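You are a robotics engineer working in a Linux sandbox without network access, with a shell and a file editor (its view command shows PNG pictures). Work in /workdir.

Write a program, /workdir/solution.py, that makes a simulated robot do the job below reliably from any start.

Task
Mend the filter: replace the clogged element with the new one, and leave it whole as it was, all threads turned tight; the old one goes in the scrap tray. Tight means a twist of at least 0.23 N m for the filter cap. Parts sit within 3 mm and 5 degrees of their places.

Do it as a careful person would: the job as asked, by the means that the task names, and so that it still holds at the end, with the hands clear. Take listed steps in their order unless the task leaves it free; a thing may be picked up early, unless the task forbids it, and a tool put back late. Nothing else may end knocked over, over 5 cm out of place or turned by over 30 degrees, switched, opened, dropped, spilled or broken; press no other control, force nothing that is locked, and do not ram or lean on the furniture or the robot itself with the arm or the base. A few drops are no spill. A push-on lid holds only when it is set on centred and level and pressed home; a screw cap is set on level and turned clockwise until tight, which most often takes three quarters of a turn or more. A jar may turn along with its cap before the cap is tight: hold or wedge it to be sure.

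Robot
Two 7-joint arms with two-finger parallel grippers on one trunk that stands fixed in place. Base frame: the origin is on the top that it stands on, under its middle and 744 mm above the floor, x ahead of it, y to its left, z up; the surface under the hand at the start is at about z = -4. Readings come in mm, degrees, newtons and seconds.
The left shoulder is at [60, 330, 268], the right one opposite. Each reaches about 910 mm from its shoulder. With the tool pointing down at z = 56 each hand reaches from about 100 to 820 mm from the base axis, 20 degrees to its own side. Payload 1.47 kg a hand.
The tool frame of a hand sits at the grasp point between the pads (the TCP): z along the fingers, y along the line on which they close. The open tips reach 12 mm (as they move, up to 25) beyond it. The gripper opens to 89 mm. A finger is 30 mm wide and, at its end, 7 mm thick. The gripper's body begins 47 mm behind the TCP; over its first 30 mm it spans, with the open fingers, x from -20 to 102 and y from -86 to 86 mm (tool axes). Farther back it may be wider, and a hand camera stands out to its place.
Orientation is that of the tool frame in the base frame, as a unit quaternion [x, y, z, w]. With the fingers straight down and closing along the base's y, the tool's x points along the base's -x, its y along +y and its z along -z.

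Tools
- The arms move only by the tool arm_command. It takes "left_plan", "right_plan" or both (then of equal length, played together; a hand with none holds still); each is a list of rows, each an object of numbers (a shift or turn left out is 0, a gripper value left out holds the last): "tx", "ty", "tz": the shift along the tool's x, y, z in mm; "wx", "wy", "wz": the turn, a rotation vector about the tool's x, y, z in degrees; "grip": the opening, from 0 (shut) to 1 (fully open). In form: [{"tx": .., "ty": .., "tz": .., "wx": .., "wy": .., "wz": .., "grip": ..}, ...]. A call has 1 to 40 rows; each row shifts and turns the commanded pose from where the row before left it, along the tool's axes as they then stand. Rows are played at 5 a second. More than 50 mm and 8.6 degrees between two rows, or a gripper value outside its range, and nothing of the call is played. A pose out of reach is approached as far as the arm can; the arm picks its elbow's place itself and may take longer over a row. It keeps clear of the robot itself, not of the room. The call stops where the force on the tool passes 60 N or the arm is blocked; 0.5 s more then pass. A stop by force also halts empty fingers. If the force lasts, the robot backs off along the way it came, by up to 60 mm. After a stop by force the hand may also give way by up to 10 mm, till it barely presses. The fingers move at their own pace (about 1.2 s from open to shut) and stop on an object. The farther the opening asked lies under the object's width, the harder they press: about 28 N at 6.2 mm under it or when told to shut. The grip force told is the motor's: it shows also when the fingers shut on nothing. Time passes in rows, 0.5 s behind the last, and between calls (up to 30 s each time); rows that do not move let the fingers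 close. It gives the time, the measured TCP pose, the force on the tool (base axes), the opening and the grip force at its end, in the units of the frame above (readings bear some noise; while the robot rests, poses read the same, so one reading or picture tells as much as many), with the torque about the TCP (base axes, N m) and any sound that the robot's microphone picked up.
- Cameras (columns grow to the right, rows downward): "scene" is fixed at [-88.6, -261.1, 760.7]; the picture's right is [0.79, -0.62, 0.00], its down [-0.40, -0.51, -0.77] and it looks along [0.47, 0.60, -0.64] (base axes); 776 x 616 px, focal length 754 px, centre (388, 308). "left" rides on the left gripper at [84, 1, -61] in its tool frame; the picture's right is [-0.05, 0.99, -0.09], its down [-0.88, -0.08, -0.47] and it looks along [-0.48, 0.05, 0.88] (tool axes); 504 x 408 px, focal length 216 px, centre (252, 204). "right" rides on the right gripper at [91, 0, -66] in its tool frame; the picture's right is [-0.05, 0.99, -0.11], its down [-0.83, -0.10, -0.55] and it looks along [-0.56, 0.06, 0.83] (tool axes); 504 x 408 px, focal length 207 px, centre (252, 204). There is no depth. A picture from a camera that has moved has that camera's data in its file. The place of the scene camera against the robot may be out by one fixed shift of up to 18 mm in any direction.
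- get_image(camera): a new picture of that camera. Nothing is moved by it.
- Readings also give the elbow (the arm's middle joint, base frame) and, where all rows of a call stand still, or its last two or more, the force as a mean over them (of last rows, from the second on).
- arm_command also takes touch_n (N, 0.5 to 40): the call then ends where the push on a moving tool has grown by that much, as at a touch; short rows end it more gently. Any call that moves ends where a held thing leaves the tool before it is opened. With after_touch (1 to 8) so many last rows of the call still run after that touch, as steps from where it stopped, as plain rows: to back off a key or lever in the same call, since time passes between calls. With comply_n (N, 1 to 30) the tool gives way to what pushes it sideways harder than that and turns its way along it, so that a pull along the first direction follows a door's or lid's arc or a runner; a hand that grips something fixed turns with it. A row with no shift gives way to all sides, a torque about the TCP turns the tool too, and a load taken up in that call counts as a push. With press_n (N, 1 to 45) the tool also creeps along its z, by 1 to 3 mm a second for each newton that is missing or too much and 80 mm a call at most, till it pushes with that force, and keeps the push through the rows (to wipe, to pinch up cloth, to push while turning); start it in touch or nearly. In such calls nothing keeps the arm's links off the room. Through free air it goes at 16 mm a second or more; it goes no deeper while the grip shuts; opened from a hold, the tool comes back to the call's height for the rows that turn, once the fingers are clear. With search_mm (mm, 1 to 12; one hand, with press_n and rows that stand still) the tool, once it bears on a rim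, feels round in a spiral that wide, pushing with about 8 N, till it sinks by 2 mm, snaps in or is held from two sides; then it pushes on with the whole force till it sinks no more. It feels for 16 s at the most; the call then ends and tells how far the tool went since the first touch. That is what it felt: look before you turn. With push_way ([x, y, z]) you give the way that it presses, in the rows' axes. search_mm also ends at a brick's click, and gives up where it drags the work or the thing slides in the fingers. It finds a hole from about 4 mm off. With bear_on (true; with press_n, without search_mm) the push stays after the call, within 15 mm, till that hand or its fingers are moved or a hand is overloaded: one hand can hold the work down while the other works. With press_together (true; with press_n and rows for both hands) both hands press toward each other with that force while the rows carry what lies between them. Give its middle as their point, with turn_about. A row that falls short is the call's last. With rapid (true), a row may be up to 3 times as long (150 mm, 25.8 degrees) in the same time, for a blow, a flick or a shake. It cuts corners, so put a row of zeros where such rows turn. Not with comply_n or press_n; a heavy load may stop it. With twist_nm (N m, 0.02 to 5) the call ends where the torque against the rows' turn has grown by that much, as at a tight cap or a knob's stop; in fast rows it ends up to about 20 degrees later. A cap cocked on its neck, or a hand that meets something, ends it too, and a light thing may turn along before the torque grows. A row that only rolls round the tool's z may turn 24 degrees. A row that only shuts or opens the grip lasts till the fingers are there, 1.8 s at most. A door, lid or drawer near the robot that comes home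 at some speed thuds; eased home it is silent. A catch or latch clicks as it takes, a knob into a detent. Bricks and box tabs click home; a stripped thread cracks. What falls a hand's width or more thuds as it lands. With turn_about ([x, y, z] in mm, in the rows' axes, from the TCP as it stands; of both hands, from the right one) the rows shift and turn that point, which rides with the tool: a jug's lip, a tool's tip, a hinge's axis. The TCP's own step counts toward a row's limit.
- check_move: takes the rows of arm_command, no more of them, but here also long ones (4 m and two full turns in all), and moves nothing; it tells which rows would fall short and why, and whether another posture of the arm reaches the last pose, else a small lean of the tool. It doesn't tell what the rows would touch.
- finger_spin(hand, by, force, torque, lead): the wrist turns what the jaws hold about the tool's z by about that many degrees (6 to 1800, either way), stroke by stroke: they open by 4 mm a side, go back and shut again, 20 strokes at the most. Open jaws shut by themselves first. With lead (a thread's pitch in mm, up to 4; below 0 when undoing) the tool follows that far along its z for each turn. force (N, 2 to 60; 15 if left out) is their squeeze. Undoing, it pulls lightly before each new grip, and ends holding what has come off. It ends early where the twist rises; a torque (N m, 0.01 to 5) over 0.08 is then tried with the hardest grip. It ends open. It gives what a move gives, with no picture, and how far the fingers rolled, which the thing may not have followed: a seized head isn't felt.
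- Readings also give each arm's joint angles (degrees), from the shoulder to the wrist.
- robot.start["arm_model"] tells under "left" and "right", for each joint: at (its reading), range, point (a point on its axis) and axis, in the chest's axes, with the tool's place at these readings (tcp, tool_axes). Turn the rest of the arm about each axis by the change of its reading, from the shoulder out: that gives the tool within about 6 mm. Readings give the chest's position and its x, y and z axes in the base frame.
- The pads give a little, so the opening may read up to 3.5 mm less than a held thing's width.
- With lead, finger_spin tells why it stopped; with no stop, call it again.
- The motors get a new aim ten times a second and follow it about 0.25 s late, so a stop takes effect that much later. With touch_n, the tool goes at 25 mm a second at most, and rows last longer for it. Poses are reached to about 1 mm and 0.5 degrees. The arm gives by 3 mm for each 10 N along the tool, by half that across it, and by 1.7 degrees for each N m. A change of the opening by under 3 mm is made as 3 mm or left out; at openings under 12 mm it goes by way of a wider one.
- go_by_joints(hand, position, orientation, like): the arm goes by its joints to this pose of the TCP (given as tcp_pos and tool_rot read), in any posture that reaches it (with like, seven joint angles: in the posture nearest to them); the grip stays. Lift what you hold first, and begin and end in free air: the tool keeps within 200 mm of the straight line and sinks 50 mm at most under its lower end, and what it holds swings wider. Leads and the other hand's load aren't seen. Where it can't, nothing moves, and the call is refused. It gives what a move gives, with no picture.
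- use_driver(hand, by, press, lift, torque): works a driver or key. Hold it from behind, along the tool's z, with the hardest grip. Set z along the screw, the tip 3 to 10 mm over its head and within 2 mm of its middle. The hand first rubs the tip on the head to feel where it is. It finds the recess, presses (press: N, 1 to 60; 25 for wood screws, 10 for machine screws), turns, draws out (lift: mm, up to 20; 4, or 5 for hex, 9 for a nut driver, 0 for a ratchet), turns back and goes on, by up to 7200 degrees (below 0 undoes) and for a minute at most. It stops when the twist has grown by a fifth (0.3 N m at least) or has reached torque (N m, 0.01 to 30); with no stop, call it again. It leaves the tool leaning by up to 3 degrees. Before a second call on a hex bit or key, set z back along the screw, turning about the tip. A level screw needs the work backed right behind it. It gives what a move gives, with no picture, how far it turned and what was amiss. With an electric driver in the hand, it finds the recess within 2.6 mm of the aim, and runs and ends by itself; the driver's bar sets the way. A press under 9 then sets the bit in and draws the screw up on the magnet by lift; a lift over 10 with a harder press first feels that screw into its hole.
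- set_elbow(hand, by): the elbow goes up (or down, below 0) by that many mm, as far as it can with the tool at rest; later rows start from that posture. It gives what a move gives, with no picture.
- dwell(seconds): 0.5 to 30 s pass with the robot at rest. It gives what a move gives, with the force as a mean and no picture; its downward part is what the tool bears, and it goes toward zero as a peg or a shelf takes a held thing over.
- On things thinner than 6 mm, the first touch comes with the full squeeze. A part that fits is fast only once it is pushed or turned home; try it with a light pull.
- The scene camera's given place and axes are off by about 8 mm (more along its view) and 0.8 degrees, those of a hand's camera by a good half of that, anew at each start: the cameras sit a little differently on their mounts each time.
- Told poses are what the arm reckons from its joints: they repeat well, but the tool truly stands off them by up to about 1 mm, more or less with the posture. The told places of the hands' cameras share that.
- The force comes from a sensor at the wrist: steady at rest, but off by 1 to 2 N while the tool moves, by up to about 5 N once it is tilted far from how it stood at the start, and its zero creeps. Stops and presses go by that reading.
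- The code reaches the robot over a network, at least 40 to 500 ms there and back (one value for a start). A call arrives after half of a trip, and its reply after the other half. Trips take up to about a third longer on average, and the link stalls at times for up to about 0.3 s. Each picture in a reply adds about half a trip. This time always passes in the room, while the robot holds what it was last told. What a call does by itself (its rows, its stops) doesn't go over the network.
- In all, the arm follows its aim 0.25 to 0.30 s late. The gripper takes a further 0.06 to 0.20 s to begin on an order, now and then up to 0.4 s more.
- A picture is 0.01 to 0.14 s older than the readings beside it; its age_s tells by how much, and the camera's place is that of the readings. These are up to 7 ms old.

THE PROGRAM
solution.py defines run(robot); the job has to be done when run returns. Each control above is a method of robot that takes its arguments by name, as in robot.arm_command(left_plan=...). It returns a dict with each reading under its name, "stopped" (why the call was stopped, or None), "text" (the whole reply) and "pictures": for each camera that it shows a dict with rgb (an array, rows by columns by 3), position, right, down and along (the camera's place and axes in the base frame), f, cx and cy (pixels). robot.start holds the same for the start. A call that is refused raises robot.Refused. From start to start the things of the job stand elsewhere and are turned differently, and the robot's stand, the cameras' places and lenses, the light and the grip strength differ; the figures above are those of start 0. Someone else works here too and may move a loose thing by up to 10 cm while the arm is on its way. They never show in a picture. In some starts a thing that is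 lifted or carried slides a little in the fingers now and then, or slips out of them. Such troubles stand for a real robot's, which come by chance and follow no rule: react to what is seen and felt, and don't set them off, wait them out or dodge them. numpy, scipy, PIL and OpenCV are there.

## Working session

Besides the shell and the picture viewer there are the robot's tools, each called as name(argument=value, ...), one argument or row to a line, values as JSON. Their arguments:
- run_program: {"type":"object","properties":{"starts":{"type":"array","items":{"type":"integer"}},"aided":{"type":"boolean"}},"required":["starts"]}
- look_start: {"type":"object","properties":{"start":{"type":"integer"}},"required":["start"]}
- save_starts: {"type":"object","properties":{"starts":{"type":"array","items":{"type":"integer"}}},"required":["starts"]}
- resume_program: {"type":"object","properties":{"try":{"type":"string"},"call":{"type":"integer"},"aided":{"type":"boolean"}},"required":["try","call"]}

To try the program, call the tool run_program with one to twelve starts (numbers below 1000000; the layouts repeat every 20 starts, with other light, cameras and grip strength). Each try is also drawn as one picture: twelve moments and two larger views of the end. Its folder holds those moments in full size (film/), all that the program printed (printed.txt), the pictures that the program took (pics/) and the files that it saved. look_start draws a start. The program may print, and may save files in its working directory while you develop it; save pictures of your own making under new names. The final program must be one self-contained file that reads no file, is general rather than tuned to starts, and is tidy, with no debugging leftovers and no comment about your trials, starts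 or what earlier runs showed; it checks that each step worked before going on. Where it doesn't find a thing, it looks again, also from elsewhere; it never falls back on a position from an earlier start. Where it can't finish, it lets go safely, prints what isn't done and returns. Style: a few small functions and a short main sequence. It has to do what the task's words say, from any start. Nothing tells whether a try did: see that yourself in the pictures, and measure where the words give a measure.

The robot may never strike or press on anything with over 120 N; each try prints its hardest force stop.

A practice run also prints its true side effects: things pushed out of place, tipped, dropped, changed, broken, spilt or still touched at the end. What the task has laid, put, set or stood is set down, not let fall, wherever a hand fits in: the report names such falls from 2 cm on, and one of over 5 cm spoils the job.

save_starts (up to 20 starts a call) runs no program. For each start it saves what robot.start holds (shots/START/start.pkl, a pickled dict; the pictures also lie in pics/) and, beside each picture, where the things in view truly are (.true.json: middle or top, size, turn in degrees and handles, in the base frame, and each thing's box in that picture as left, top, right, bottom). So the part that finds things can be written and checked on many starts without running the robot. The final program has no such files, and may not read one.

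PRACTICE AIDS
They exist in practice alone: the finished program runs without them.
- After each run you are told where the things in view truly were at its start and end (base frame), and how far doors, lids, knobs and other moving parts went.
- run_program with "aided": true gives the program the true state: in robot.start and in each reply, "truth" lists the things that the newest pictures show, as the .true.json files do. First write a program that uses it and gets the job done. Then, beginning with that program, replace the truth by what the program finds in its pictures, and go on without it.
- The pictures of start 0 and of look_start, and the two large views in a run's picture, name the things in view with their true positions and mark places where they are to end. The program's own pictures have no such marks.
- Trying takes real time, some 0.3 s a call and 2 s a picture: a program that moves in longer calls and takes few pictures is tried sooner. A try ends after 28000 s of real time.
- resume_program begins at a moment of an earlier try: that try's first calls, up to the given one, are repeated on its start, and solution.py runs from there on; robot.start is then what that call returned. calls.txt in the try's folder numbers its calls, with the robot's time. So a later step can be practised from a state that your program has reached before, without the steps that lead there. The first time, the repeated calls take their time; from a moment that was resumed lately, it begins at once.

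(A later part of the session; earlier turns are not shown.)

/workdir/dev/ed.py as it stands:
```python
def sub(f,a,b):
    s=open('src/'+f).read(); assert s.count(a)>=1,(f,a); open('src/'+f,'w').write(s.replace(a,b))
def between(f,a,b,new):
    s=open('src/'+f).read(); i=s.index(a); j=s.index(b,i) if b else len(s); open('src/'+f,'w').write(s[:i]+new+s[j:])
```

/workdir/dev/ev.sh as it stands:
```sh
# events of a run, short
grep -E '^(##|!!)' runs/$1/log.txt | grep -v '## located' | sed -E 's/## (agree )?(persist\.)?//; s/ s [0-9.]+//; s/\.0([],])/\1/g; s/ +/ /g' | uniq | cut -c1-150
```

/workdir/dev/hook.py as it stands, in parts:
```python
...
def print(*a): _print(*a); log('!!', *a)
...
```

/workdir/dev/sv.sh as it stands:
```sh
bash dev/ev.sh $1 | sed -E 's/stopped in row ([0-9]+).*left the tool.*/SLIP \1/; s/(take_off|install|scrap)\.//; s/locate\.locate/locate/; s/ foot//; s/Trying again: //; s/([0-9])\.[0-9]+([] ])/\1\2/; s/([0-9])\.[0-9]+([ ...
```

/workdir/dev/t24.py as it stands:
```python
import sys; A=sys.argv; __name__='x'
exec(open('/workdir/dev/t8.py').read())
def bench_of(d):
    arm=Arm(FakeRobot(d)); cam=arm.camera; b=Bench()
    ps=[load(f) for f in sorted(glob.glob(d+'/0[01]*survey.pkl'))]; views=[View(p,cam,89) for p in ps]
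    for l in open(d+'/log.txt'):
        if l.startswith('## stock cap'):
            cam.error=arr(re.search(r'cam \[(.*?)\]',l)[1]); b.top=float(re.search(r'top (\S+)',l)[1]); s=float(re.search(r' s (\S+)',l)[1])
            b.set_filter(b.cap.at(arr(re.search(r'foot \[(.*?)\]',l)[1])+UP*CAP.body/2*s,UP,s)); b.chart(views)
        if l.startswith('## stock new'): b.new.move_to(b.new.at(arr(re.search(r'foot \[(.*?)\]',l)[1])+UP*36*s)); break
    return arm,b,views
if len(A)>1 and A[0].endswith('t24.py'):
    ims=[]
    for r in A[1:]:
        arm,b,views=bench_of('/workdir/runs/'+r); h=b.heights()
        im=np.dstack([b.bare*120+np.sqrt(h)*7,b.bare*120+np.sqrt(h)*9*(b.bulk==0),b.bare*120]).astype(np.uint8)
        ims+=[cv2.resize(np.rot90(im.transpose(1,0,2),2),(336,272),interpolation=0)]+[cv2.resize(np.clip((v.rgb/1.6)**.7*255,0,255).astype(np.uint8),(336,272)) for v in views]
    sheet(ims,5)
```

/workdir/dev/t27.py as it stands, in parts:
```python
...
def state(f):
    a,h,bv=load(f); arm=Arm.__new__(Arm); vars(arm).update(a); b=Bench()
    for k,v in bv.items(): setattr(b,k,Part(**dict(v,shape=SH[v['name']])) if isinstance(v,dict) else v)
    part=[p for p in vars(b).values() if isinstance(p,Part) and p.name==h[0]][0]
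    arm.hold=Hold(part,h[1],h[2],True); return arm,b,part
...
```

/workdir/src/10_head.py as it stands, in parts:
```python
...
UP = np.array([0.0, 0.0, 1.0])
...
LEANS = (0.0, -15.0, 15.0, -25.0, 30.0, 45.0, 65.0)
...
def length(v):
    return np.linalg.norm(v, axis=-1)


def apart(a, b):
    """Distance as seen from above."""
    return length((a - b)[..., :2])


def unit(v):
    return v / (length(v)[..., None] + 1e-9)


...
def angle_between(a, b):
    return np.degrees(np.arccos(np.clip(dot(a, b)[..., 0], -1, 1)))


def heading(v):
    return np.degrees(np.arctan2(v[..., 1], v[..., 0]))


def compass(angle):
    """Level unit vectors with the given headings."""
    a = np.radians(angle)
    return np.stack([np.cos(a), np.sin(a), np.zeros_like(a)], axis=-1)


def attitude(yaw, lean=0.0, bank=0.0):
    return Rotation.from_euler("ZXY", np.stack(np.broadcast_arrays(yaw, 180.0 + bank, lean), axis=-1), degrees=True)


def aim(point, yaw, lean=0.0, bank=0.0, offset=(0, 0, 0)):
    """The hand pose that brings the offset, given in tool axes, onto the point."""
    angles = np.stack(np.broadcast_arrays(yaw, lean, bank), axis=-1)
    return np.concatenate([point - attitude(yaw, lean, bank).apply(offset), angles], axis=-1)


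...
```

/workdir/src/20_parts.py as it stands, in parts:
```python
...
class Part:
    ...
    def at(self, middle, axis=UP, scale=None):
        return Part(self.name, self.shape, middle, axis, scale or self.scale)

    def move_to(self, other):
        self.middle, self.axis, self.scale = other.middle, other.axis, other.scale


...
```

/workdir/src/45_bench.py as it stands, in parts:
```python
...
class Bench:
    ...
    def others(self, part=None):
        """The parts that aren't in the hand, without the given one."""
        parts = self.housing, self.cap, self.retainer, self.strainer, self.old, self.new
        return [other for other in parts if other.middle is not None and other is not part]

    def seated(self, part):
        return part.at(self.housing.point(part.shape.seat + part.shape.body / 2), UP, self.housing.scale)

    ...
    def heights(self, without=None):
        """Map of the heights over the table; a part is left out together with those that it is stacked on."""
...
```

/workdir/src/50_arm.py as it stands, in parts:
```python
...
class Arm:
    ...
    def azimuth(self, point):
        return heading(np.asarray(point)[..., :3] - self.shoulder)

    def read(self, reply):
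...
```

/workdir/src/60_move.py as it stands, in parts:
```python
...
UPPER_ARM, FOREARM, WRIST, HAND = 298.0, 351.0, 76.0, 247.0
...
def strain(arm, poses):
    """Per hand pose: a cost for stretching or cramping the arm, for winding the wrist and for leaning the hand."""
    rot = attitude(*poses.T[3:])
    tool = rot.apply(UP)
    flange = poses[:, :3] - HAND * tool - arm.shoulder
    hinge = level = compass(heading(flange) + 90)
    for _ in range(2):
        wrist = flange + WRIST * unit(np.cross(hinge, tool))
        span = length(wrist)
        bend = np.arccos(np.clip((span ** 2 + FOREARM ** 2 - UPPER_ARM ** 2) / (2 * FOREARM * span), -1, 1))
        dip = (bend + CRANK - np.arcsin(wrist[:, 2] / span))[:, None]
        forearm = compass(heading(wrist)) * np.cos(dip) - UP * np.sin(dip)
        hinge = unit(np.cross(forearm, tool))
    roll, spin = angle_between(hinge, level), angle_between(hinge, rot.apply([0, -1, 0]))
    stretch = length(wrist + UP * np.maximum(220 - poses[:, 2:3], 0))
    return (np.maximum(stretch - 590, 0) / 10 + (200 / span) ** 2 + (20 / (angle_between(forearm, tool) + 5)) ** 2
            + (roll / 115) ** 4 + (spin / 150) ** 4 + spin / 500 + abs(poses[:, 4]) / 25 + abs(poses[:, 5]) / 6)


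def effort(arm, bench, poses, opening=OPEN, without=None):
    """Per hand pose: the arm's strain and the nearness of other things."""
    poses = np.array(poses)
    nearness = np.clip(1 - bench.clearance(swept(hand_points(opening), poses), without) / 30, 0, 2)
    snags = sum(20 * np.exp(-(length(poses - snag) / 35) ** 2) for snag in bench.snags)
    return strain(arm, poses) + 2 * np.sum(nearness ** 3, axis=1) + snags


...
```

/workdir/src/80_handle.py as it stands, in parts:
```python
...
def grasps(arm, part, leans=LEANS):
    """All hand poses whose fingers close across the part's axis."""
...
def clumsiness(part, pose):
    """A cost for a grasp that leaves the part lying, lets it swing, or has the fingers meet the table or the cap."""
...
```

```bash
cd /workdir && bash dev/sv.sh 034_start148 | cut -c1-200 | head -120
```

```text
feel -0.76
feel 163.64
take_stock.measure_filter cap [297 17 64] tilt 0.0 A 0.87 | ([297, 18], [64, 164], 0)
stock cap [297 17 64] tilt 0.0 top -0.7586398650021451 cam [-0.32 0.7 -3.76 0.2 0.06 0.21] | ([297, 18], [64, 164], 0)
stock new [350 188 -2] tilt 3.0 | ([348, 191], [-1, 77], 0)
locate cap [297 17 64] tilt 0.3 A 0.87 | ([297, 18], [64, 164], 0)
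!! INJECT slip cap [416 85 185]
!! injected slip of the cap
locate cap [378 97 12] tilt 53.1 A 0.09 | ([539, 153], [-1, 99], 180)
locate cap [538 152 19] tilt 0.4 A 0.83 | ([539, 153], [-1, 99], 180)
lower -1 [ 0 -0.36 -1]
locate cap [ 392 -433 38] tilt 89.8 A 0.78 | ([402, -385], [-17, 93], 90)
lower 0 [ 0. -0 0]
locate cap [ 519 -330 -0] tilt 0.3 A 0.89 | ([520, -330], [-1, 99], 0)
locate retainer [296 17 126] tilt 0.3 A 0.98 | ([297, 18], [127, 140], 0)
lower -0 [ 0 0.43 -0]
locate retainer [440 70 -0] tilt 0.6 A 0.96 | ([440, 71], [-1, 12], 0)
locate strainer [297 17 114] tilt 0.1 A 0.91 | ([297, 18], [115, 132], 0)
lower -0 [ 0 0.32 -0]
locate strainer [220 169 -0] tilt 0.2 A 0.89 | ([220, 169], [-1, 16], 0)
locate clogged [297 17 42] tilt 0.2 A 0.85 | ([297, 18], [42, 120], 0)
!! INJECT slip clogged [272 -76 140. ]
!! injected slip of the clogged
locate clogged [258 -55 -13] tilt 69.2 A 0.28 | ([95, -69], [-12, 65], 90)
locate clogged [ 96 -30 26] tilt 89.8 A 0.84 | ([95, -69], [-12, 65], 90)
lower 0 [ 0 -0.06 0]
locate clogged [ 523 -520 26] tilt 89.7 A 0.89 | ([497, -549], [-10, 63], 90)
lower 0 [-0 -0.92 0]
locate clogged [ 560 -630 -0] tilt 0.1 A 0.96 | ([560, -631], [-1, 77], 0)
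!! SLIP 7
locate clogged [ 562 -644 -0] tilt 0.0 A 0.94 | ([563, -644], [-1, 77], 0)
lower 0 [1 0.78 0]
locate clogged [ 235 -215 3] tilt 0.0 A 0.87 | ([235, -215], [4, 82], 0)
locate new [348 190 -0] tilt 0.1 A 0.93 | ([348, 191], [-1, 77], 0)
lower -0 [ 0 0.24 -0]
locate new [297 17 42] tilt 0.1 A 0.90 | ([297, 18], [42, 120], 0)
locate strainer [220 169 -0] tilt 0.3 A 0.89 | ([220, 169], [-1, 16], 0)
!! SLIP 10
locate strainer [259 137 -0] tilt 0.6 A 0.92 | ([259, 138], [-1, 16], 0)
locate new [297 17 42] tilt 0.2 A 0.87 | ([297, 18], [42, 120], 0)
locate strainer [259 137 -0] tilt 0.3 A 0.89 | ([259, 138], [-1, 16], 0)
lower 0 [0 0.3 0]
locate strainer [297 17 114] tilt 0.2 A 0.92 | ([298, 18], [115, 132], 0)
locate retainer [440 70 -0] tilt 0.9 A 0.97 | ([440, 71], [-1, 12], 0)
!! INJECT slip retainer [296 18 178]
!! injected slip of the retainer
locate retainer [295 20 124] tilt 32.6 A 0.52 | ([564, 228], [-1, 12], 180)
locate retainer [564 227 12] tilt 179.1 A 0.89 | ([564, 228], [-1, 12], 180)
locate strainer [297 17 114] tilt 0.1 A 0.90 | ([297, 18], [115, 132], 0)
locate retainer [563 227 12] tilt 178.8 A 0.89 | ([564, 228], [-1, 12], 180)
set_aside.check_hold retainer [261 170 62] tilt 114.2 A 0.74 | ([260, 171], [38, 87], 89)
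set_aside.check_hold retainer [266 171 62] tilt 89.7 A 0.61 | ([260, 171], [38, 87], 89)
lower 0 [-0 0.28 0]
locate retainer [266 167 17] tilt 91.6 A 0.88 | ([260, 167], [-8, 43], 90)
!! SLIP 4
locate retainer [205 286 -0] tilt 0.4 A 0.97 | ([205, 287], [-1, 12], 0)
locate strainer [297 17 114] tilt 0.1 A 0.91 | ([297, 18], [115, 132], 0)
locate retainer [204 286 -0] tilt 2.9 A 0.96 | ([205, 287], [-1, 12], 0)
lower 0 [0 0.28 0]
locate retainer [297 17 126] tilt 0.9 A 0.97 | ([298, 18], [127, 140], 0)
locate cap [ 520 -330 -0] tilt 0.3 A 0.86 | ([520, -330], [-1, 99], 0)
!! INJECT slip cap [ 485. -275 281]
!! injected slip of the cap
locate cap [ 508 -255 34] tilt 25.9 A 0.18 | ([1192, -724], [-764, -619], 141)
locate cap [269 67 24] tilt 68.2 A 0.42 | ([1192, -724], [-764, -619], 141)
locate cap [ 232 -279 11] tilt 62.0 A 0.28 | ([1192, -724], [-764, -619], 141)
locate cap [301 12 7] tilt 9.1 A 0.40 | ([1192, -724], [-764, -619], 141)
locate cap [ 166 -219 -4] tilt 53.3 A 0.33 | ([1192, -724], [-764, -619], 141)
locate cap [ 25 -10 -9] tilt 31.5 A 0.37 | ([1192, -724], [-764, -619], 141)
locate cap [ 215 -275 -4] tilt 44.3 A 0.34 | ([1192, -724], [-764, -619], 141)
locate cap [301 10 -8] tilt 20.7 A 0.41 | ([1192, -724], [-764, -619], 141)
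!! the cap isn't to be found
locate cap [ 644 -493 43] tilt 61.2 A 0.44 | ([1192, -724], [-764, -619], 141)
locate cap [ 520 -253 38] tilt 47.1 A 0.17 | ([1192, -724], [-764, -619], 141)
locate cap [ 204 -243 -15] tilt 26.9 A 0.27 | ([1192, -724], [-764, -619], 141)
locate cap [295 19 33] tilt 15.1 A 0.33 | ([1192, -724], [-764, -619], 141)
locate cap [ 230 -253 39] tilt 85.3 A 0.33 | ([1192, -724], [-764, -619], 141)
locate cap [ 16 18 -21] tilt 44.7 A 0.46 | ([1192, -724], [-764, -619], 141)
locate cap [ 265 -222 -4] tilt 32.7 A 0.26 | ([1192, -724], [-764, -619], 141)
locate cap [300 7 -14] tilt 8.8 A 0.50 | ([1192, -724], [-764, -619], 141)
!! the cap isn't to be found
```

```bash
cd /workdir && cat dev/off.py; cat dev/t29.py; ls runs/034_start140 | grep survey | head -20
```

```text
import pickle,glob,sys,types
src=''.join(open(f).read() for f in sorted(glob.glob('/workdir/src/*.py')))
exec(src)
def load(f): return pickle.load(open(f,'rb'))
def old_camera(d):
    ps=[load(f) for f in sorted(glob.glob(d+'/*.pkl'))]
    ps=[p for p in ps if p['side']=='right']
    c=types.SimpleNamespace()
    c.place=np.median([Rotation.from_quat(p['rot']).inv().apply(p['position']-p['tcp']) for p in ps],0)
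    c.axes=np.median([Rotation.from_quat(p['rot']).inv().apply([p['right'],p['down'],p['along']]) for p in ps],0)
    c.table=np.median(ps[0]['rgb'][:180].reshape(-1,3),0).astype(np.float32); c.error=np.zeros(6)
    return c
def overlay(view, parts, box=(140,70,360,310), sc=3, extra=None, label=''):
    im=np.clip((view.rgb/1.6)**.7*255,0,255).astype(np.uint8)
    im=cv2.resize(im[box[1]:box[3],box[0]:box[2]],None,fx=sc,fy=sc,interpolation=cv2.INTER_CUBIC)
    m=cv2.resize(view.clear[box[1]:box[3],box[0]:box[2]],None,fx=sc,fy=sc,interpolation=cv2.INTER_NEAREST).astype(np.uint8)
    cv2.drawContours(im,cv2.findContours(m,cv2.RETR_LIST,cv2.CHAIN_APPROX_NONE)[0],-1,(0,120,255),1)
    for part in parts:
        P,_,k=edges(part,view.eye)
        for uv,kk in zip((view.project(P)-box[:2]+.5)*sc-.5,k):
            if kk>=0: cv2.circle(im,tuple(uv.round().astype(int).tolist()),1,(0,255,0) if kk else (255,255,0),-1)
    if extra is not None:
        for uv in (view.project(extra)-box[:2]+.5)*sc-.5: cv2.circle(im,tuple(uv.round().astype(int).tolist()),1,(255,0,255),-1)
    cv2.putText(im,label,(3,14),0,.5,(255,255,0),1)
    return im
def sheet(ims,cols,out='/workdir/pics/t.png'):
    while len(ims)%cols: ims=ims+[ims[0]*0]
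    cv2.imwrite(out,np.vstack([np.hstack(ims[i:i+cols]) for i in range(0,len(ims),cols)])[:,:,::-1])
np.set_printoptions(precision=2,suppress=True,linewidth=200)
class FakeRobot:
    def __init__(s,d): s.start=load(d+'/start.pk')
def camera_of(d): return Arm(FakeRobot(d)).camera
import sys; A=sys.argv; sys.argv=['x']
exec(open('/workdir/dev/t24.py').read())
ims=[]
for r in ('033_start145','033_start146'):
    d='/workdir/runs/'+r; arm,b,_=bench_of(d)
    ps=[load(f) for f in sorted(glob.glob(d+'/*locate.survey.pkl'))[-4:]]; views=[View(p,arm.camera,89) for p in ps]
    o=ps[-1]['truth']['strainer']; c=np.array(o['centre'],float); part=b.strainer
    f=best_match(views,part,c+RANDOM.normal(0,3,(600,3)),compass(RANDOM.uniform(0,180,600)))
    g=b.search(views,part)
    for x in f,g: y=refine(views,x); print(r,x.middle,x.tilt.round(),likeness(views,part,x.middle[None],x.axis[None]),agreement(views,y).round(2),merit(views,y).round())
    for k in (0,1):
      for v in views:
        u=v.project(c).astype(int); sl=np.s_[max(u[1]-30,0):u[1]+30,max(u[0]-30,0):u[0]+30]
        im=np.clip((v.rgb/1.6)**.7*255,0,255) if k==0 else np.dstack([np.clip((v.colours['cream']+1)/3*255,0,255)]*3)
        ims.append(cv2.resize(im[sl].astype(np.uint8),(180,180),interpolation=cv2.INTER_CUBIC))
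sheet(ims,8)
007_take_stock.survey.pkl
009_take_stock.survey.pkl
011_take_stock.survey.pkl
013_take_stock.survey.pkl
262_take_off.locate.survey.pkl
264_take_off.locate.survey.pkl
266_take_off.locate.survey.pkl
268_take_off.locate.survey.pkl
293_take_off.locate.survey.pkl
295_take_off.locate.survey.pkl
297_take_off.locate.survey.pkl
299_take_off.locate.survey.pkl
322_take_off.locate.survey.pkl
324_take_off.locate.survey.pkl
326_take_off.locate.survey.pkl
328_take_off.locate.survey.pkl
354_take_off.locate.survey.pkl
356_take_off.locate.survey.pkl
358_take_off.locate.survey.pkl
360_take_off.locate.survey.pkl
```

```bash
cd /workdir && bash dev/sv.sh 034_start171 | cut -c1-200 | sed -n 8,30p; bash dev/sv.sh 034_start142 | grep -n -B4 -A3 "fell short"; bash dev/sv.sh 034_start146 | grep -n -B6 -A3 "slid"
```

```text
locate cap [ 641 -109 -4] tilt 0.3 A 0.90 | ([642, -109], [-5, 93], 0)
locate retainer [534 23 119] tilt 0.2 A 0.95 | ([535, 24], [120, 133], 0)
!! INJECT slip retainer [507 -54 151]
!! injected slip of the retainer
locate retainer [517 -38 -0] tilt 78.1 A 0.36 | ([553, -21], [-6, 44], 90)
locate retainer [557 -25 19] tilt 92.6 A 0.69 | ([553, -21], [-6, 44], 90)
!! the hand met something on its way to the retainer
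locate retainer [557 -25 20] tilt 91.7 A 0.71 | ([553, -21], [-6, 44], 90)
!! the hand met something on its way to the retainer
locate retainer [557 -25 19] tilt 92.2 A 0.70 | ([553, -21], [-6, 44], 90)
!! the hand met something on its way to the retainer
locate retainer [557 -25 19] tilt 92.4 A 0.72 | ([553, -21], [-6, 44], 90)
!! the hand met something on its way to the retainer
locate retainer [557 -25 19] tilt 92.1 A 0.70 | ([553, -21], [-6, 44], 90)
!! the hand met something on its way to the retainer
locate retainer [557 -25 20] tilt 92.3 A 0.69 | ([553, -21], [-6, 44], 90)
!! the hand met something on its way to the retainer
locate retainer [557 -25 19] tilt 92.6 A 0.69 | ([553, -21], [-6, 44], 90)
!! the hand met something on its way to the retainer
locate retainer [557 -25 20] tilt 92.2 A 0.69 | ([553, -21], [-6, 44], 90)
!! the hand met something on its way to the retainer
locate retainer [557 -25 19] tilt 92.3 A 0.70 | ([553, -21], [-6, 44], 90)
!! the hand met something on its way to the retainer
26-locate clogged [240 88 38] tilt 0.2 A 0.86 | ([240, 88], [39, 120], 0)
27-!! INJECT slip clogged [206 -37 121]
28-!! injected slip of the clogged
29-locate clogged [210 -10 -5] tilt 0.1 A 0.92 | ([211, -10], [-6, 75], 0)
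30:!! the arm fell short
31-lower -0 [ 0 -0.84 -0. ]
32-locate clogged [ 439 -350 -5] tilt 0.1 A 0.95 | ([440, -351], [-6, 75], 0)
33:!! the arm fell short
34-lower -0 [ 0 0.31 -0]
35-locate clogged [ 340 -269 -5] tilt 0.1 A 0.96 | ([341, -270], [-6, 75], 0)
36-!! INJECT slip clogged [ 276 -234 107]
34-locate strainer [ 380 -229 -2] tilt 0.1 A 0.89 | ([381, -230], [-2, 16], 0)
35-lower -0 [-0 1.27 -0]
36-locate strainer [178 79 114] tilt 0.2 A 0.90 | ([178, 79], [115, 132], 0)
37-locate retainer [376 -32 -1] tilt 5.3 A 0.97 | ([376, -32], [-2, 12], 0)
38-check_hold retainer [178 77 155] tilt 12.1 A 0.94 | ([178, 79], [154, 168], 0)
39-check_hold retainer [178 77 151] tilt 0.2 A 0.21 | ([178, 79], [154, 168], 0)
40:!! the retainer slid in the fingers
41-set_aside.check_hold retainer [ 456 -235 60] tilt 77.3 A 0.95 | ([460, -230], [36, 88], 79)
42-set_aside.check_hold retainer [ 455 -234 61] tilt 89.9 A 0.78 | ([460, -230], [36, 88], 79)
43:!! the retainer slid in the fingers
44-lower 1 [0 0.89 1]
45-locate retainer [ 461 -129 -1] tilt 0.4 A 0.96 | ([461, -129], [-2, 12], 0)
46-locate strainer [178 79 113] tilt 0.2 A 0.89 | ([178, 79], [115, 132], 0)
```

```bash
cd /workdir && cat dev/lg.sh; grep -n "fell short" runs/034_start142/log.txt; grep -n "slid" runs/034_start146/log.txt
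```

```text
# calls from..to of a run
awk -v a=$2 -v b=$3 '$1+0==a{p=1} $1+0>b{p=0} p' runs/$1/log.txt | grep -v 'every row is in reach' | sed -E 's/right hand would fall short//; s/stopped in row/STOP/; s/\(right hand\)//' | cut -c1-${4:-170}
390:!! Trying again: the arm fell short
429:!! Trying again: the arm fell short
483:!! Trying again: the retainer slid in the fingers
491:!! Trying again: the retainer slid in the fingers
```

```bash
cd /workdir && sed -n 376,392p runs/034_start142/log.txt | cut -c1-250; echo; sed -n 420,430p runs/034_start142/log.txt | cut -c1-250; echo; sed -n 466,500p runs/034_start146/log.txt | cut -c1-200
```

```text
336 pick.approach.reaches CHECK every row is in reach
337 scrap.pick.approach t 710.6 [210.8, -9.5, 126.7] F [0.1, -0.3, 0.4] Tz -0.01 w 88.8 0.0 j [59, -13, 6, 149, 2, 44, -16]  
338 pick.close_on.grip t 712.2 [210.8, -9.6, 126.7] F [0.1, -0.2, 0.4] Tz -0.01 w 68.0 0.0 j [59, -13, 6, 149, 2, 44, -16]  
339 scrap.pick.close_on t 715.3 [210.7, -11.3, 81.0] F [0.1, -0.1, 0.4] Tz -0.01 w 68.0 0.1 j [58, -7, 7, 152, 2, 35, -17]  
340 scrap.pick.close_on t 717.9 [210.5, -10.4, 62.5] F [0.2, -0.1, 0.3] Tz 0.0 w 68.0 0.0 j [58, -3, 7, 152, 0, 31, -15]  
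341 close_on.grips.grip t 720.2 [210.5, -10.4, 62.7] F [0.1, 0.0, 0.5] Tz -0.01 w 56.8 27.0 j [58, -4, 7, 152, 0, 31, -15]  
342 carry_to.approach.reaches CHECK every row is in reach
343 scrap.carry_to.approach t 724.8 [210.5, -10.7, 181.4] F [0.1, -0.2, -0.5] Tz -0.01 w 56.8 27.0 j [61, -20, 4, 144, 1, 55, -16]  
344 scrap.carry_to.approach t 727.9 [169.7, -174.3, 107.4] F [0.3, -0.1, -0.4] Tz 0.0 w 56.8 26.5 j [53, -57, 2, 179, 2, 58, -1]  
345 check_hold.holds.grip t 729.1 [169.7, -174.5, 107.0] F [0.3, -0.1, -0.4] Tz 0.0 w 56.8 26.5 j [53, -57, 2, 179, 2, 58, -1]  
346 scrap.check_hold PIC
347 scrap.set_down.lower t 733.1 [169.5, -175.0, 86.4] F [0.2, -0.2, -0.3] Tz 0.0 w 56.8 27.0 j [44, -54, 17, 181, 18, 53, -12]  
348 scrap.set_down.lower t 742.0 [169.5, -174.8, 82.9] F [0.2, -0.1, -0.3] Tz 0.0 w 56.8 27.1 j [40, -54, 24, 181, 25, 53, -16]  
349 scrap.set_down.lower t 749.1 [169.5, -174.8, 82.9] F [0.1, 0.0, -0.3] Tz -0.01 w 56.8 27.3 j [40, -54, 24, 181, 25, 53, -16]  
!! Trying again: the arm fell short
350 regain.holds.grip t 750.3 [169.5, -174.8, 82.9] F [0.1, 0.0, -0.2] Tz -0.01 w 56.8 27.1 j [40, -54, 24, 181, 25, 53, -16]  
351 set_aside.approach.reaches CHECK every row is in reach

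376 close_on.grips.grip t 806.0 [440.6, -349.4, 62.9] F [0.1, -0.4, 0.8] Tz 0.0 w 56.8 27.4 j [-4, 1, 2, 147, 0, 32, 15]  
377 carry_to.approach.reaches CHECK every row is in reach
378 scrap.carry_to.approach t 808.8 [441.1, -349.6, 108.3] F [-0.2, -0.1, -0.5] Tz 0.0 w 56.8 26.7 j [-4, -6, 2, 145, 0, 41, 15]  
379 scrap.carry_to.approach t 812.5 [169.2, -175.1, 107.5] F [0.1, -0.2, -0.4] Tz 0.0 w 56.8 26.9 j [43, -58, 16, 179, 16, 59, -12]  
380 check_hold.holds.grip t 813.6 [169.2, -175.1, 107.2] F [0.2, -0.3, -0.4] Tz 0.0 w 56.8 27.5 j [43, -58, 17, 179, 16, 59, -11]  
381 scrap.check_hold PIC
382 scrap.set_down.lower t 817.6 [169.9, -174.1, 86.2] F [0.1, -0.1, -0.2] Tz 0.0 w 56.8 27.8 j [44, -54, 17, 181, 18, 53, -12]  
383 scrap.set_down.lower t 826.6 [170.7, -173.9, 83.1] F [-0.1, -0.4, -0.3] Tz 0.0 w 56.8 27.5 j [40, -54, 23, 181, 24, 52, -15]  
384 scrap.set_down.lower t 833.7 [170.7, -173.9, 83.1] F [-0.1, -0.5, -0.4] Tz 0.0 w 56.8 26.5 j [40, -54, 23, 181, 24, 52, -15]  
!! Trying again: the arm fell short
385 regain.holds.grip t 834.8 [170.8, -173.9, 83.1] F [-0.1, -0.4, -0.4] Tz 0.0 w 56.8 27.6 j [40, -54, 23, 181, 24, 52, -15]  

## agree install.locate retainer foot [376.11 -32.26  -1.39] tilt 5.3 s 1.016 A 0.97 | true ([376.0, -32.0], [-2.0, 12.0], 0)
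## located retainer foot [375.75 -32.5   -2.06] tilt 0.0 s 1.016 | true ([376.0, -32.0], [-2.0, 12.0], 0)
413 pick.approach.reaches CHECK every row is in reach
414 install.pick.approach t 702.9 [375.7, -32.2, 133.7] F [-0.4, 0.7, -0.8] Tz -0.01 w 88.9 0.1 j [41, 1, 2, 133, 0, 47, -120]  
415 install.pick.approach t 710.6 [362.5, -31.7, 138.4] F [-0.7, 0.4, -1.3] Tz -0.08 w 88.9 0.0 j [162, 82, -72, 154, 65, 13, 40]  
416 pick.close_on.grip t 712.4 [362.5, -31.7, 138.4] F [-0.6, 0.2, -1.4] Tz -0.07 w 47.6 0.0 j [162, 82, -73, 154, 65, 13, 40]  
417 install.pick.close_on t 717.5 [351.0, -31.8, 34.6] F [-0.7, 0.3, -1.2] Tz -0.08 w 47.6 0.1 j [158, 89, -55, 148, 72, 9, 51]  
418 install.pick.close_on t 719.6 [361.6, -31.8, 23.9] F [-0.6, 0.3, -1.1] Tz -0.08 w 47.6 0.0 j [154, 89, -53, 146, 74, 6, 50]  
419 close_on.grips.grip t 720.9 [362.3, -32.1, 25.2] F [-0.5, 0.2, -1.2] Tz -0.08 w 36.8 28.0 j [154, 88, -53, 146, 74, 5, 49]  {'the right forearm leant on something, up to 11 N': ''}
420 carry_to.approach.reaches CHECK right hand would fall short: row 4, 5, 6, 7 (row 4: the arm would meet the robot's body; short by 76.0 mm and 10.0 degrees; another posture of the arm reaches the l
421 carry_to.approach.reaches CHECK every row is in reach
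422 install.carry_to.approach t 727.6 [361.6, -32.6, 234.9] F [-0.7, 0.2, -1.4] Tz -0.07 w 36.8 28.0 j [166, 84, -93, 155, 55, 24, 34]  {'the right forearm leant on something, up to 11 N': ''}
423 install.carry_to.approach t 733.0 [190.4, 70.8, 178.7] F [-1.8, 0.3, -0.3] Tz -0.11 w 36.8 28.0 j [59, 41, -24, 110, -109, -90, 26]  
424 check_hold.holds.grip t 733.9 [190.5, 70.7, 178.8] F [-1.8, 0.4, -0.1] Tz -0.11 w 36.8 27.8 j [59, 41, -24, 110, -109, -90, 26]  
425 install.check_hold PIC
## agree install.check_hold retainer foot [178.61  77.99 155.69] tilt 12.1 s 1.016 A 0.94 | true ([178.0, 79.0], [154.0, 168.0], 0)
## agree install.check_hold retainer foot [178.61  77.81 151.72] tilt 0.2 s 1.016 A 0.21 | true ([178.0, 79.0], [154.0, 168.0], 0)
!! Trying again: the retainer slid in the fingers
426 regain.holds.grip t 735.4 [190.5, 70.7, 178.8] F [-1.8, 0.4, -0.2] Tz -0.1 w 36.8 27.5 j [59, 41, -24, 110, -109, -90, 26]  
427 set_aside.approach.reaches CHECK every row is in reach
428 install.set_aside.approach t 741.7 [466.7, -217.8, 79.4] F [-0.7, 0.4, -1.0] Tz 0.02 w 36.8 28.1 j [55, 53, -58, 92, -146, -68, 112]  
429 check_hold.holds.grip t 742.6 [466.6, -217.7, 79.6] F [-0.7, 0.6, -1.0] Tz 0.01 w 36.8 27.4 j [55, 53, -58, 92, -146, -68, 112]  
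430 install.set_aside.check_hold PIC
## agree install.set_aside.check_hold retainer foot [ 456.44 -235.01   60.86] tilt 77.3 s 1.016 A 0.95 | true ([460.0, -230.0], [36.0, 88.0], 79)
## agree install.set_aside.check_hold retainer foot [ 455.81 -234.68   61.67] tilt 89.9 s 1.016 A 0.78 | true ([460.0, -230.0], [36.0, 88.0], 79)
!! Trying again: the retainer slid in the fingers
431 regain.holds.grip t 744.2 [466.6, -217.7, 79.5] F [-0.7, 0.5, -0.9] Tz 0.02 w 36.8 27.8 j [55, 53, -58, 92, -146, -68, 112]  
432 set_aside.approach.reaches CHECK right hand would fall short: row 5, 6 (row 5: joint 6 at its end (1 is at the shoulder); short by 7.0 mm and 8.0 degrees; another posture of the arm reaches the la
433 set_aside.approach.reaches CHECK right hand would fall short: row 5, 6 (row 5: joint 5, 6 at its end (1 is at the shoulder); short by 3.0 mm and 11.0 degrees; another posture of the arm reaches th
434 set_aside.approach.reaches CHECK right hand would fall short: row 5, 6 (row 5: joint 5, 6 at its end (1 is at the shoulder); short by 8.0 mm and 10.0 degrees; another posture of the arm reaches th
435 set_aside.approach.reaches CHECK right hand would fall short: row 5, 6 (row 5: the arm is stretched; short by 6.0 mm and 3.0 degrees; another posture of the arm reaches the last pose)
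436 set_aside.approach.reaches CHECK every row is in reach
437 install.set_aside.approach t 746.3 [466.6, -217.6, 80.3] F [-0.6, 0.5, -1.1] Tz 0.01 w 36.8 27.6 j [55, 53, -58, 92, -146, -68, 112]  
438 install.set_aside.approach t 749.6 [463.0, -143.4, 68.9] F [-1.0, 0.0, -0.1] Tz -0.16 w 36.8 27.9 j [7, 56, -16, 101, -107, -82, 20]  
439 check_hold.holds.grip t 750.5 [462.9, -143.4, 68.9] F [-1.0, 0.0, -0.1] Tz -0.15 w 36.8 27.7 j [7, 56, -16, 101, -107, -82, 20]  
```

```bash
cd /workdir && cat dev/t27.py | head -30; ls runs/034_start146/st*; grep -l "leant" runs/0[23]*/log.txt | head -20
```

```text
import sys,time,re,os; B=sys.argv
exec(open('/workdir/dev/off.py').read())
SH={'housing':HOUSING,'cap':CAP,'retainer':RETAINER,'strainer':STRAINER,'clogged element':ELEMENT,'new element':ELEMENT}
def state(f):
    a,h,bv=load(f); arm=Arm.__new__(Arm); vars(arm).update(a); b=Bench()
    for k,v in bv.items(): setattr(b,k,Part(**dict(v,shape=SH[v['name']])) if isinstance(v,dict) else v)
    part=[p for p in vars(b).values() if isinstance(p,Part) and p.name==h[0]][0]
    arm.hold=Hold(part,h[1],h[2],True); return arm,b,part
def approach(arm,bench,poses,costs,gap=25.): return np.array(plans(arm,bench,poses,costs,gap)[0])
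if __name__=='__main__':
  for d in sorted(glob.glob('/workdir/runs/'+B[1])):
    for f in sorted(glob.glob(d+'/st[0-9]*.pk')):
        arm,b,part=state(f)
        if part is not b.old: continue
        t=time.time(); way=carry_to(arm,b,part.at(b.tray[0]+UP*part.half)); t=time.time()-t
        L=stages(way,2,2); feet=np.array([arm.hold.placed(p[:3],attitude(*p[3:])).point(0) for p in L]); dep=tray_depth(feet,*b.tray); h=feet[:,2]-b.top
        print(d[-3:],'dist %d'%apart(b.tray[0],b.housing.middle),'yaw %d'%(way[-1,3]-way[0,3]),'h at depth -30,0,30:',[int(h[dep>x].max()) for x in (-30,0,30)],'corners',[(int(apart(p,way[0])),int(p[2]-way[-1,2]+4)) for p in way],'%.1fs'%t)
runs/034_start146/st096.pk
runs/034_start146/st130.pk
runs/034_start146/st167.pk
runs/034_start146/st208.pk
runs/034_start146/st230.pk
runs/034_start146/st266.pk
runs/034_start146/st303.pk
runs/034_start146/st346.pk
runs/034_start146/st383.pk
runs/034_start146/st419.pk
runs/034_start146/st426.pk
runs/034_start146/st431.pk
runs/034_start146/st482.pk
runs/034_start146/st516.pk
runs/034_start146/start.pk
runs/033_start144/log.txt
runs/034_start146/log.txt
```

```bash
cd /workdir && cat > dev/t31.py <<'EOF'
import sys
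__name__='x'
exec(open('/workdir/dev/t27.py').read())
arm,b,part=state('/workdir/runs/034_start146/st419.pk'); arm.hold=None
part.move_to(part.at(np.array([375.75,-32.5,-2.06+part.half])))
target=b.seated(part)
for o in b.others(): print(o.name,o.middle)
poses=np.array(grasps(arm,part))
s=strain(arm,poses); e=effort(arm,b,poses,part.gape,part); c=np.array([clumsiness(part,p) for p in poses])
for lean in LEANS:
    g=np.array(grasps(arm,target,[lean])); th=effort(arm,b,g,part.width+14,target); k=th.argmin()
    m=poses[:,4]==lean; i=np.where(m)[0][(e+c)[m].argmin()]
    print(lean,'pick',poses[i],'strain %.1f effort %.1f clumsy %.1f'%(s[i],e[i],c[i]),'| there %.1f strain %.1f'%(th[k],strain(arm,g)[k]),g[k,3])
h=b.heights(); im=np.dstack([b.bare*120,b.bare*120+np.sqrt(h)*9*(b.bulk==0),b.bare*120+np.sqrt(h)*7]).astype(np.uint8)
cv2.imwrite('/workdir/pics/t.png',cv2.resize(im,None,fx=2,fy=2))
print(b.snags)
EOF
python dev/t31.py; grep -n "leant" runs/033_start144/log.txt | cut -c1-220
```

```text
housing [178.84  78.32  34.52]
cap [ 340.37 -129.53   41.79]
retainer [375.75 -32.5    4.54]
strainer [178.34  79.2  120.49]
clogged element [ 149.64 -144.38   38.59]
new element [178.85  78.65  77.81]
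0.0 pick [375.75 -32.5   24.79  28.28   0.     0.  ] strain 0.7 effort 98.8 clumsy 0.0 | there 0.4 strain 0.4 73.7564531380103
-15.0 pick [370.27 -35.45  27.19  28.28 -15.     0.  ] strain 1.0 effort 106.3 clumsy 0.0 | there 0.9 strain 0.9 73.7564531380103
15.0 pick [381.23 -29.55  27.19  28.28  15.     0.  ] strain 3.3 effort 90.3 clumsy 0.0 | there 1.3 strain 1.3 28.7564531380103
-25.0 pick [377.85 -32.56  27.92 178.28 -25.     0.  ] strain 2.2 effort 90.4 clumsy 0.0 | there 1.2 strain 1.2 73.7564531380103
30.0 pick [375.76 -32.49  28.01  43.28  30.     0.  ] strain 13.0 effort 82.5 clumsy 0.0 | there 2.1 strain 2.1 133.7564531380103
45.0 pick [369.73 -33.92  27.2   13.28  45.     0.  ] strain 4.5 effort 67.5 clumsy 0.0 | there 3.0 strain 3.0 148.7564531380103
65.0 pick [362.02 -32.09  23.68  -1.72  65.     0.  ] strain 5.3 effort 57.1 clumsy 0.0 | there 4.0 strain 4.0 -31.2435468619897
[]
204:186 set_aside.set_down.lower t 374.3 [673.8, -197.4, 117.6] F [-0.3, 0.1, -0.2] Tz 0.04 w 34.0 27.8 j [49, 48, -25, 87, -51, 67, 124]  {'the right wrist leant on something, up to 9 N': ''}
205:187 set_aside.set_down.lower t 380.4 [673.6, -195.9, 97.4] F [-0.5, 0.0, 1.5] Tz 0.03 w 33.7 27.5 j [49, 50, -25, 87, -51, 66, 126] stopped in row 26 (right hand): the force on the tool change {'the right wrist leant
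```

View /workdir/pics/t.png

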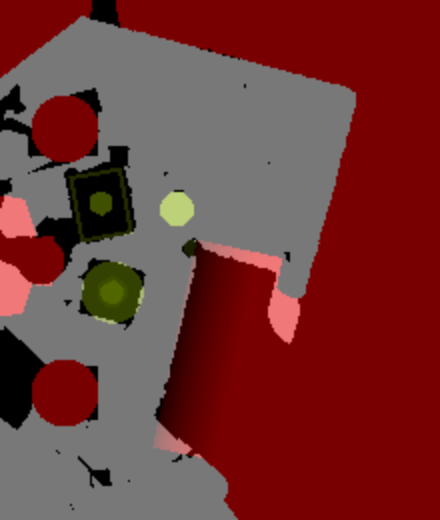

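View /workdir/runs/034_start146/film.png

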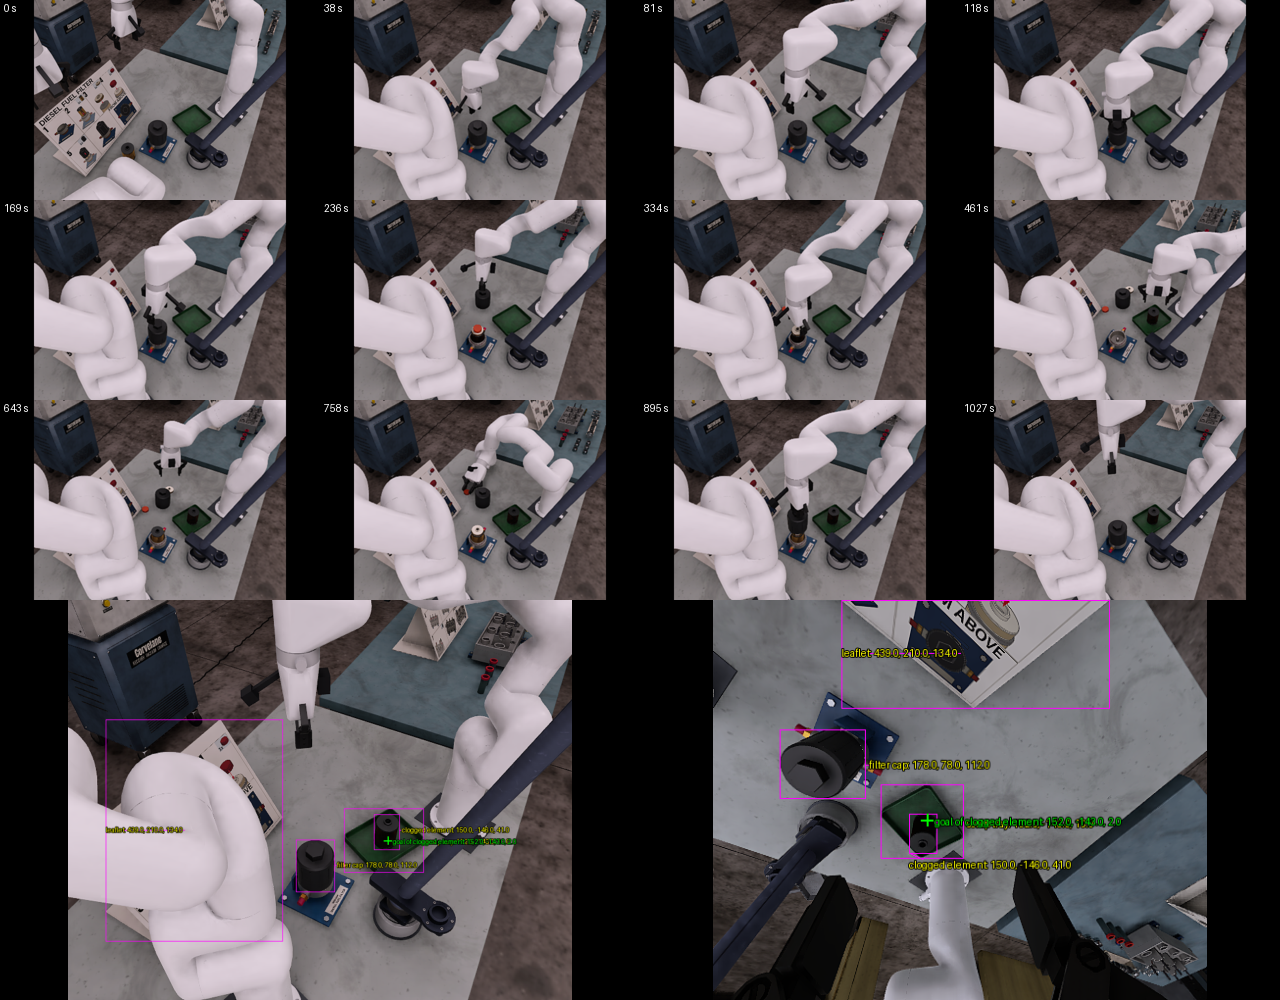

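```bash
cd /workdir && cat > dev/t32.py <<'EOF'
import sys
__name__='x'
exec(open('/workdir/dev/t27.py').read())
arm,b,part=state(sorted(glob.glob('/workdir/runs/034_start142/st[0-9]*.pk'))[0])
def span(poses):
    rot = attitude(*poses.T[3:]); tool = rot.apply(UP)
    flange = poses[:, :3] - HAND * tool - arm.shoulder
    hinge = compass(heading(flange) + 90)
    return length(flange + WRIST * unit(np.cross(hinge, tool)))
print(arm.shoulder)
for p in ([169.5,-174.8,107],[169.5,-174.8,83],[169.5,-174.8,66],[164,-174,62],[175,-171,66],[151,-142,66]):
    p=np.array(p,float); P=np.array([aim(p,arm.azimuth(p),l) for l in (0,-15,15,-25)])
    print(p,apart(p,arm.shoulder).round(),span(P),strain(arm,P))
EOF
python dev/t32.py; grep -h "scrap.set_down.lower" runs/03[134]*/log.txt | awk '{for(i=1;i<=NF;i++) if($i=="j") print $(i+4), $5,$6,$7}' | sort -n | tail -22 | tr '\n' ';'
```

```text
[  60.1 -330.1  268.1]
[ 169.5 -174.8  107. ] 190.0 [142.71 204.97  78.18 244.62] [2.07 1.64 7.22 1.74]
[ 169.5 -174.8   83. ] 190.0 [129.69 194.74  62.55 236.35] [ 2.51  1.76 10.9   1.8 ]
[ 169.5 -174.8   66. ] 190.0 [122.49 189.02  55.25 231.82] [ 2.83  1.84 13.79  1.84]
[ 164. -174.   62.] 188.0 [118.78 185.52  51.79 228.53] [ 3.01  1.89 15.57  1.87]
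[ 175. -171.   66.] 196.0 [128.36 195.03  61.27 237.94] [ 2.61  1.78 11.39  1.81]
[ 151. -142.   66.] 209.0 [140.29 207.19  73.52 250.29] [2.24 1.66 8.24 1.74]
176, [269.7, -260.1, 86.4];177, [235.9, -214.5, 90.3];177, [255.8, -219.5, 64.6];177, [265.4, -270.1, 90.4];178, [149.7, -145.0, 89.0];178, [263.4, -270.4, 89.6];178, [265.6, -269.8, 70.5];178, [270.4, -259.7, 66.1];179, [237.0, -213.6, 70.8];180, [150.1, -144.4, 69.7];180, [175.3, -169.9, 89.3];181, [165.4, -174.5, 64.1];181, [165.4, -174.9, 83.4];181, [169.5, -174.8, 82.9];181, [169.5, -174.8, 82.9];181, [169.5, -175.0, 86.4];181, [169.9, -174.1, 86.2];181, [170.4, -175.5, 66.1];181, [170.5, -174.8, 86.5];181, [170.6, -173.8, 86.6];181, [170.7, -173.9, 83.1];181, [170.7, -173.9, 83.1];
```

```bash
cd /workdir && python - <<'EOF'
exec(open('dev/ed.py').read())
sub('60_move.py','''    return (np.maximum(stretch - 590, 0) / 10 + (200 / span) ** 2 + (20 / (angle_between(forearm, tool) + 5)) ** 2
            + (roll / 115) ** 4 + (spin / 150) ** 4 + spin / 500 + abs(poses[:, 4]) / 25 + abs(poses[:, 5]) / 6)
''','''    of_elbow = np.maximum(stretch - 590, 0) / 10 + np.maximum(155 - span, 0) / 10 + (200 / span) ** 2
    of_wrist = (20 / (angle_between(forearm, tool) + 5)) ** 2 + (roll / 115) ** 4 + (spin / 150) ** 4 + spin / 500
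    return of_elbow + of_wrist + abs(poses[:, 4]) / 25 + abs(poses[:, 5]) / 6
''')
EOF
cat dev/t24.py; sed -i "s/('033_start145','033_start146')/('033_start145','033_start146','034_start140')/" dev/t29.py; python dev/t29.py
```

```text
import sys; A=sys.argv; __name__='x'
exec(open('/workdir/dev/t8.py').read())
def bench_of(d):
    arm=Arm(FakeRobot(d)); cam=arm.camera; b=Bench()
    ps=[load(f) for f in sorted(glob.glob(d+'/0[01]*survey.pkl'))]; views=[View(p,cam,89) for p in ps]
    for l in open(d+'/log.txt'):
        if l.startswith('## stock cap'):
            cam.error=arr(re.search(r'cam \[(.*?)\]',l)[1]); b.top=float(re.search(r'top (\S+)',l)[1]); s=float(re.search(r' s (\S+)',l)[1])
            b.set_filter(b.cap.at(arr(re.search(r'foot \[(.*?)\]',l)[1])+UP*CAP.body/2*s,UP,s)); b.chart(views)
        if l.startswith('## stock new'): b.new.move_to(b.new.at(arr(re.search(r'foot \[(.*?)\]',l)[1])+UP*36*s)); break
    return arm,b,views
if len(A)>1 and A[0].endswith('t24.py'):
    ims=[]
    for r in A[1:]:
        arm,b,views=bench_of('/workdir/runs/'+r); h=b.heights()
        im=np.dstack([b.bare*120+np.sqrt(h)*7,b.bare*120+np.sqrt(h)*9*(b.bulk==0),b.bare*120]).astype(np.uint8)
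        ims+=[cv2.resize(np.rot90(im.transpose(1,0,2),2),(336,272),interpolation=0)]+[cv2.resize(np.clip((v.rgb/1.6)**.7*255,0,255).astype(np.uint8),(336,272)) for v in views]
    sheet(ims,5)
033_start145 [ 419.13 -238.61   24.19] 105.0 [-0.06] 0.2 -83.0
033_start145 [ 846.48 -496.39   -2.48] 50.0 [0.66] 0.43 27.0
033_start146 [ 584.86 -193.63   30.87] 95.0 [0.34] 0.39 19.0
033_start146 [479.49 651.3   20.15] 42.0 [0.68] 0.17 -44.0
034_start140 [179.29 -11.78 -12.44] 83.0 [0.14] 0.46 38.0
034_start140 [268.19 292.71  13.77] 80.0 [0.79] 0.53 50.0
```

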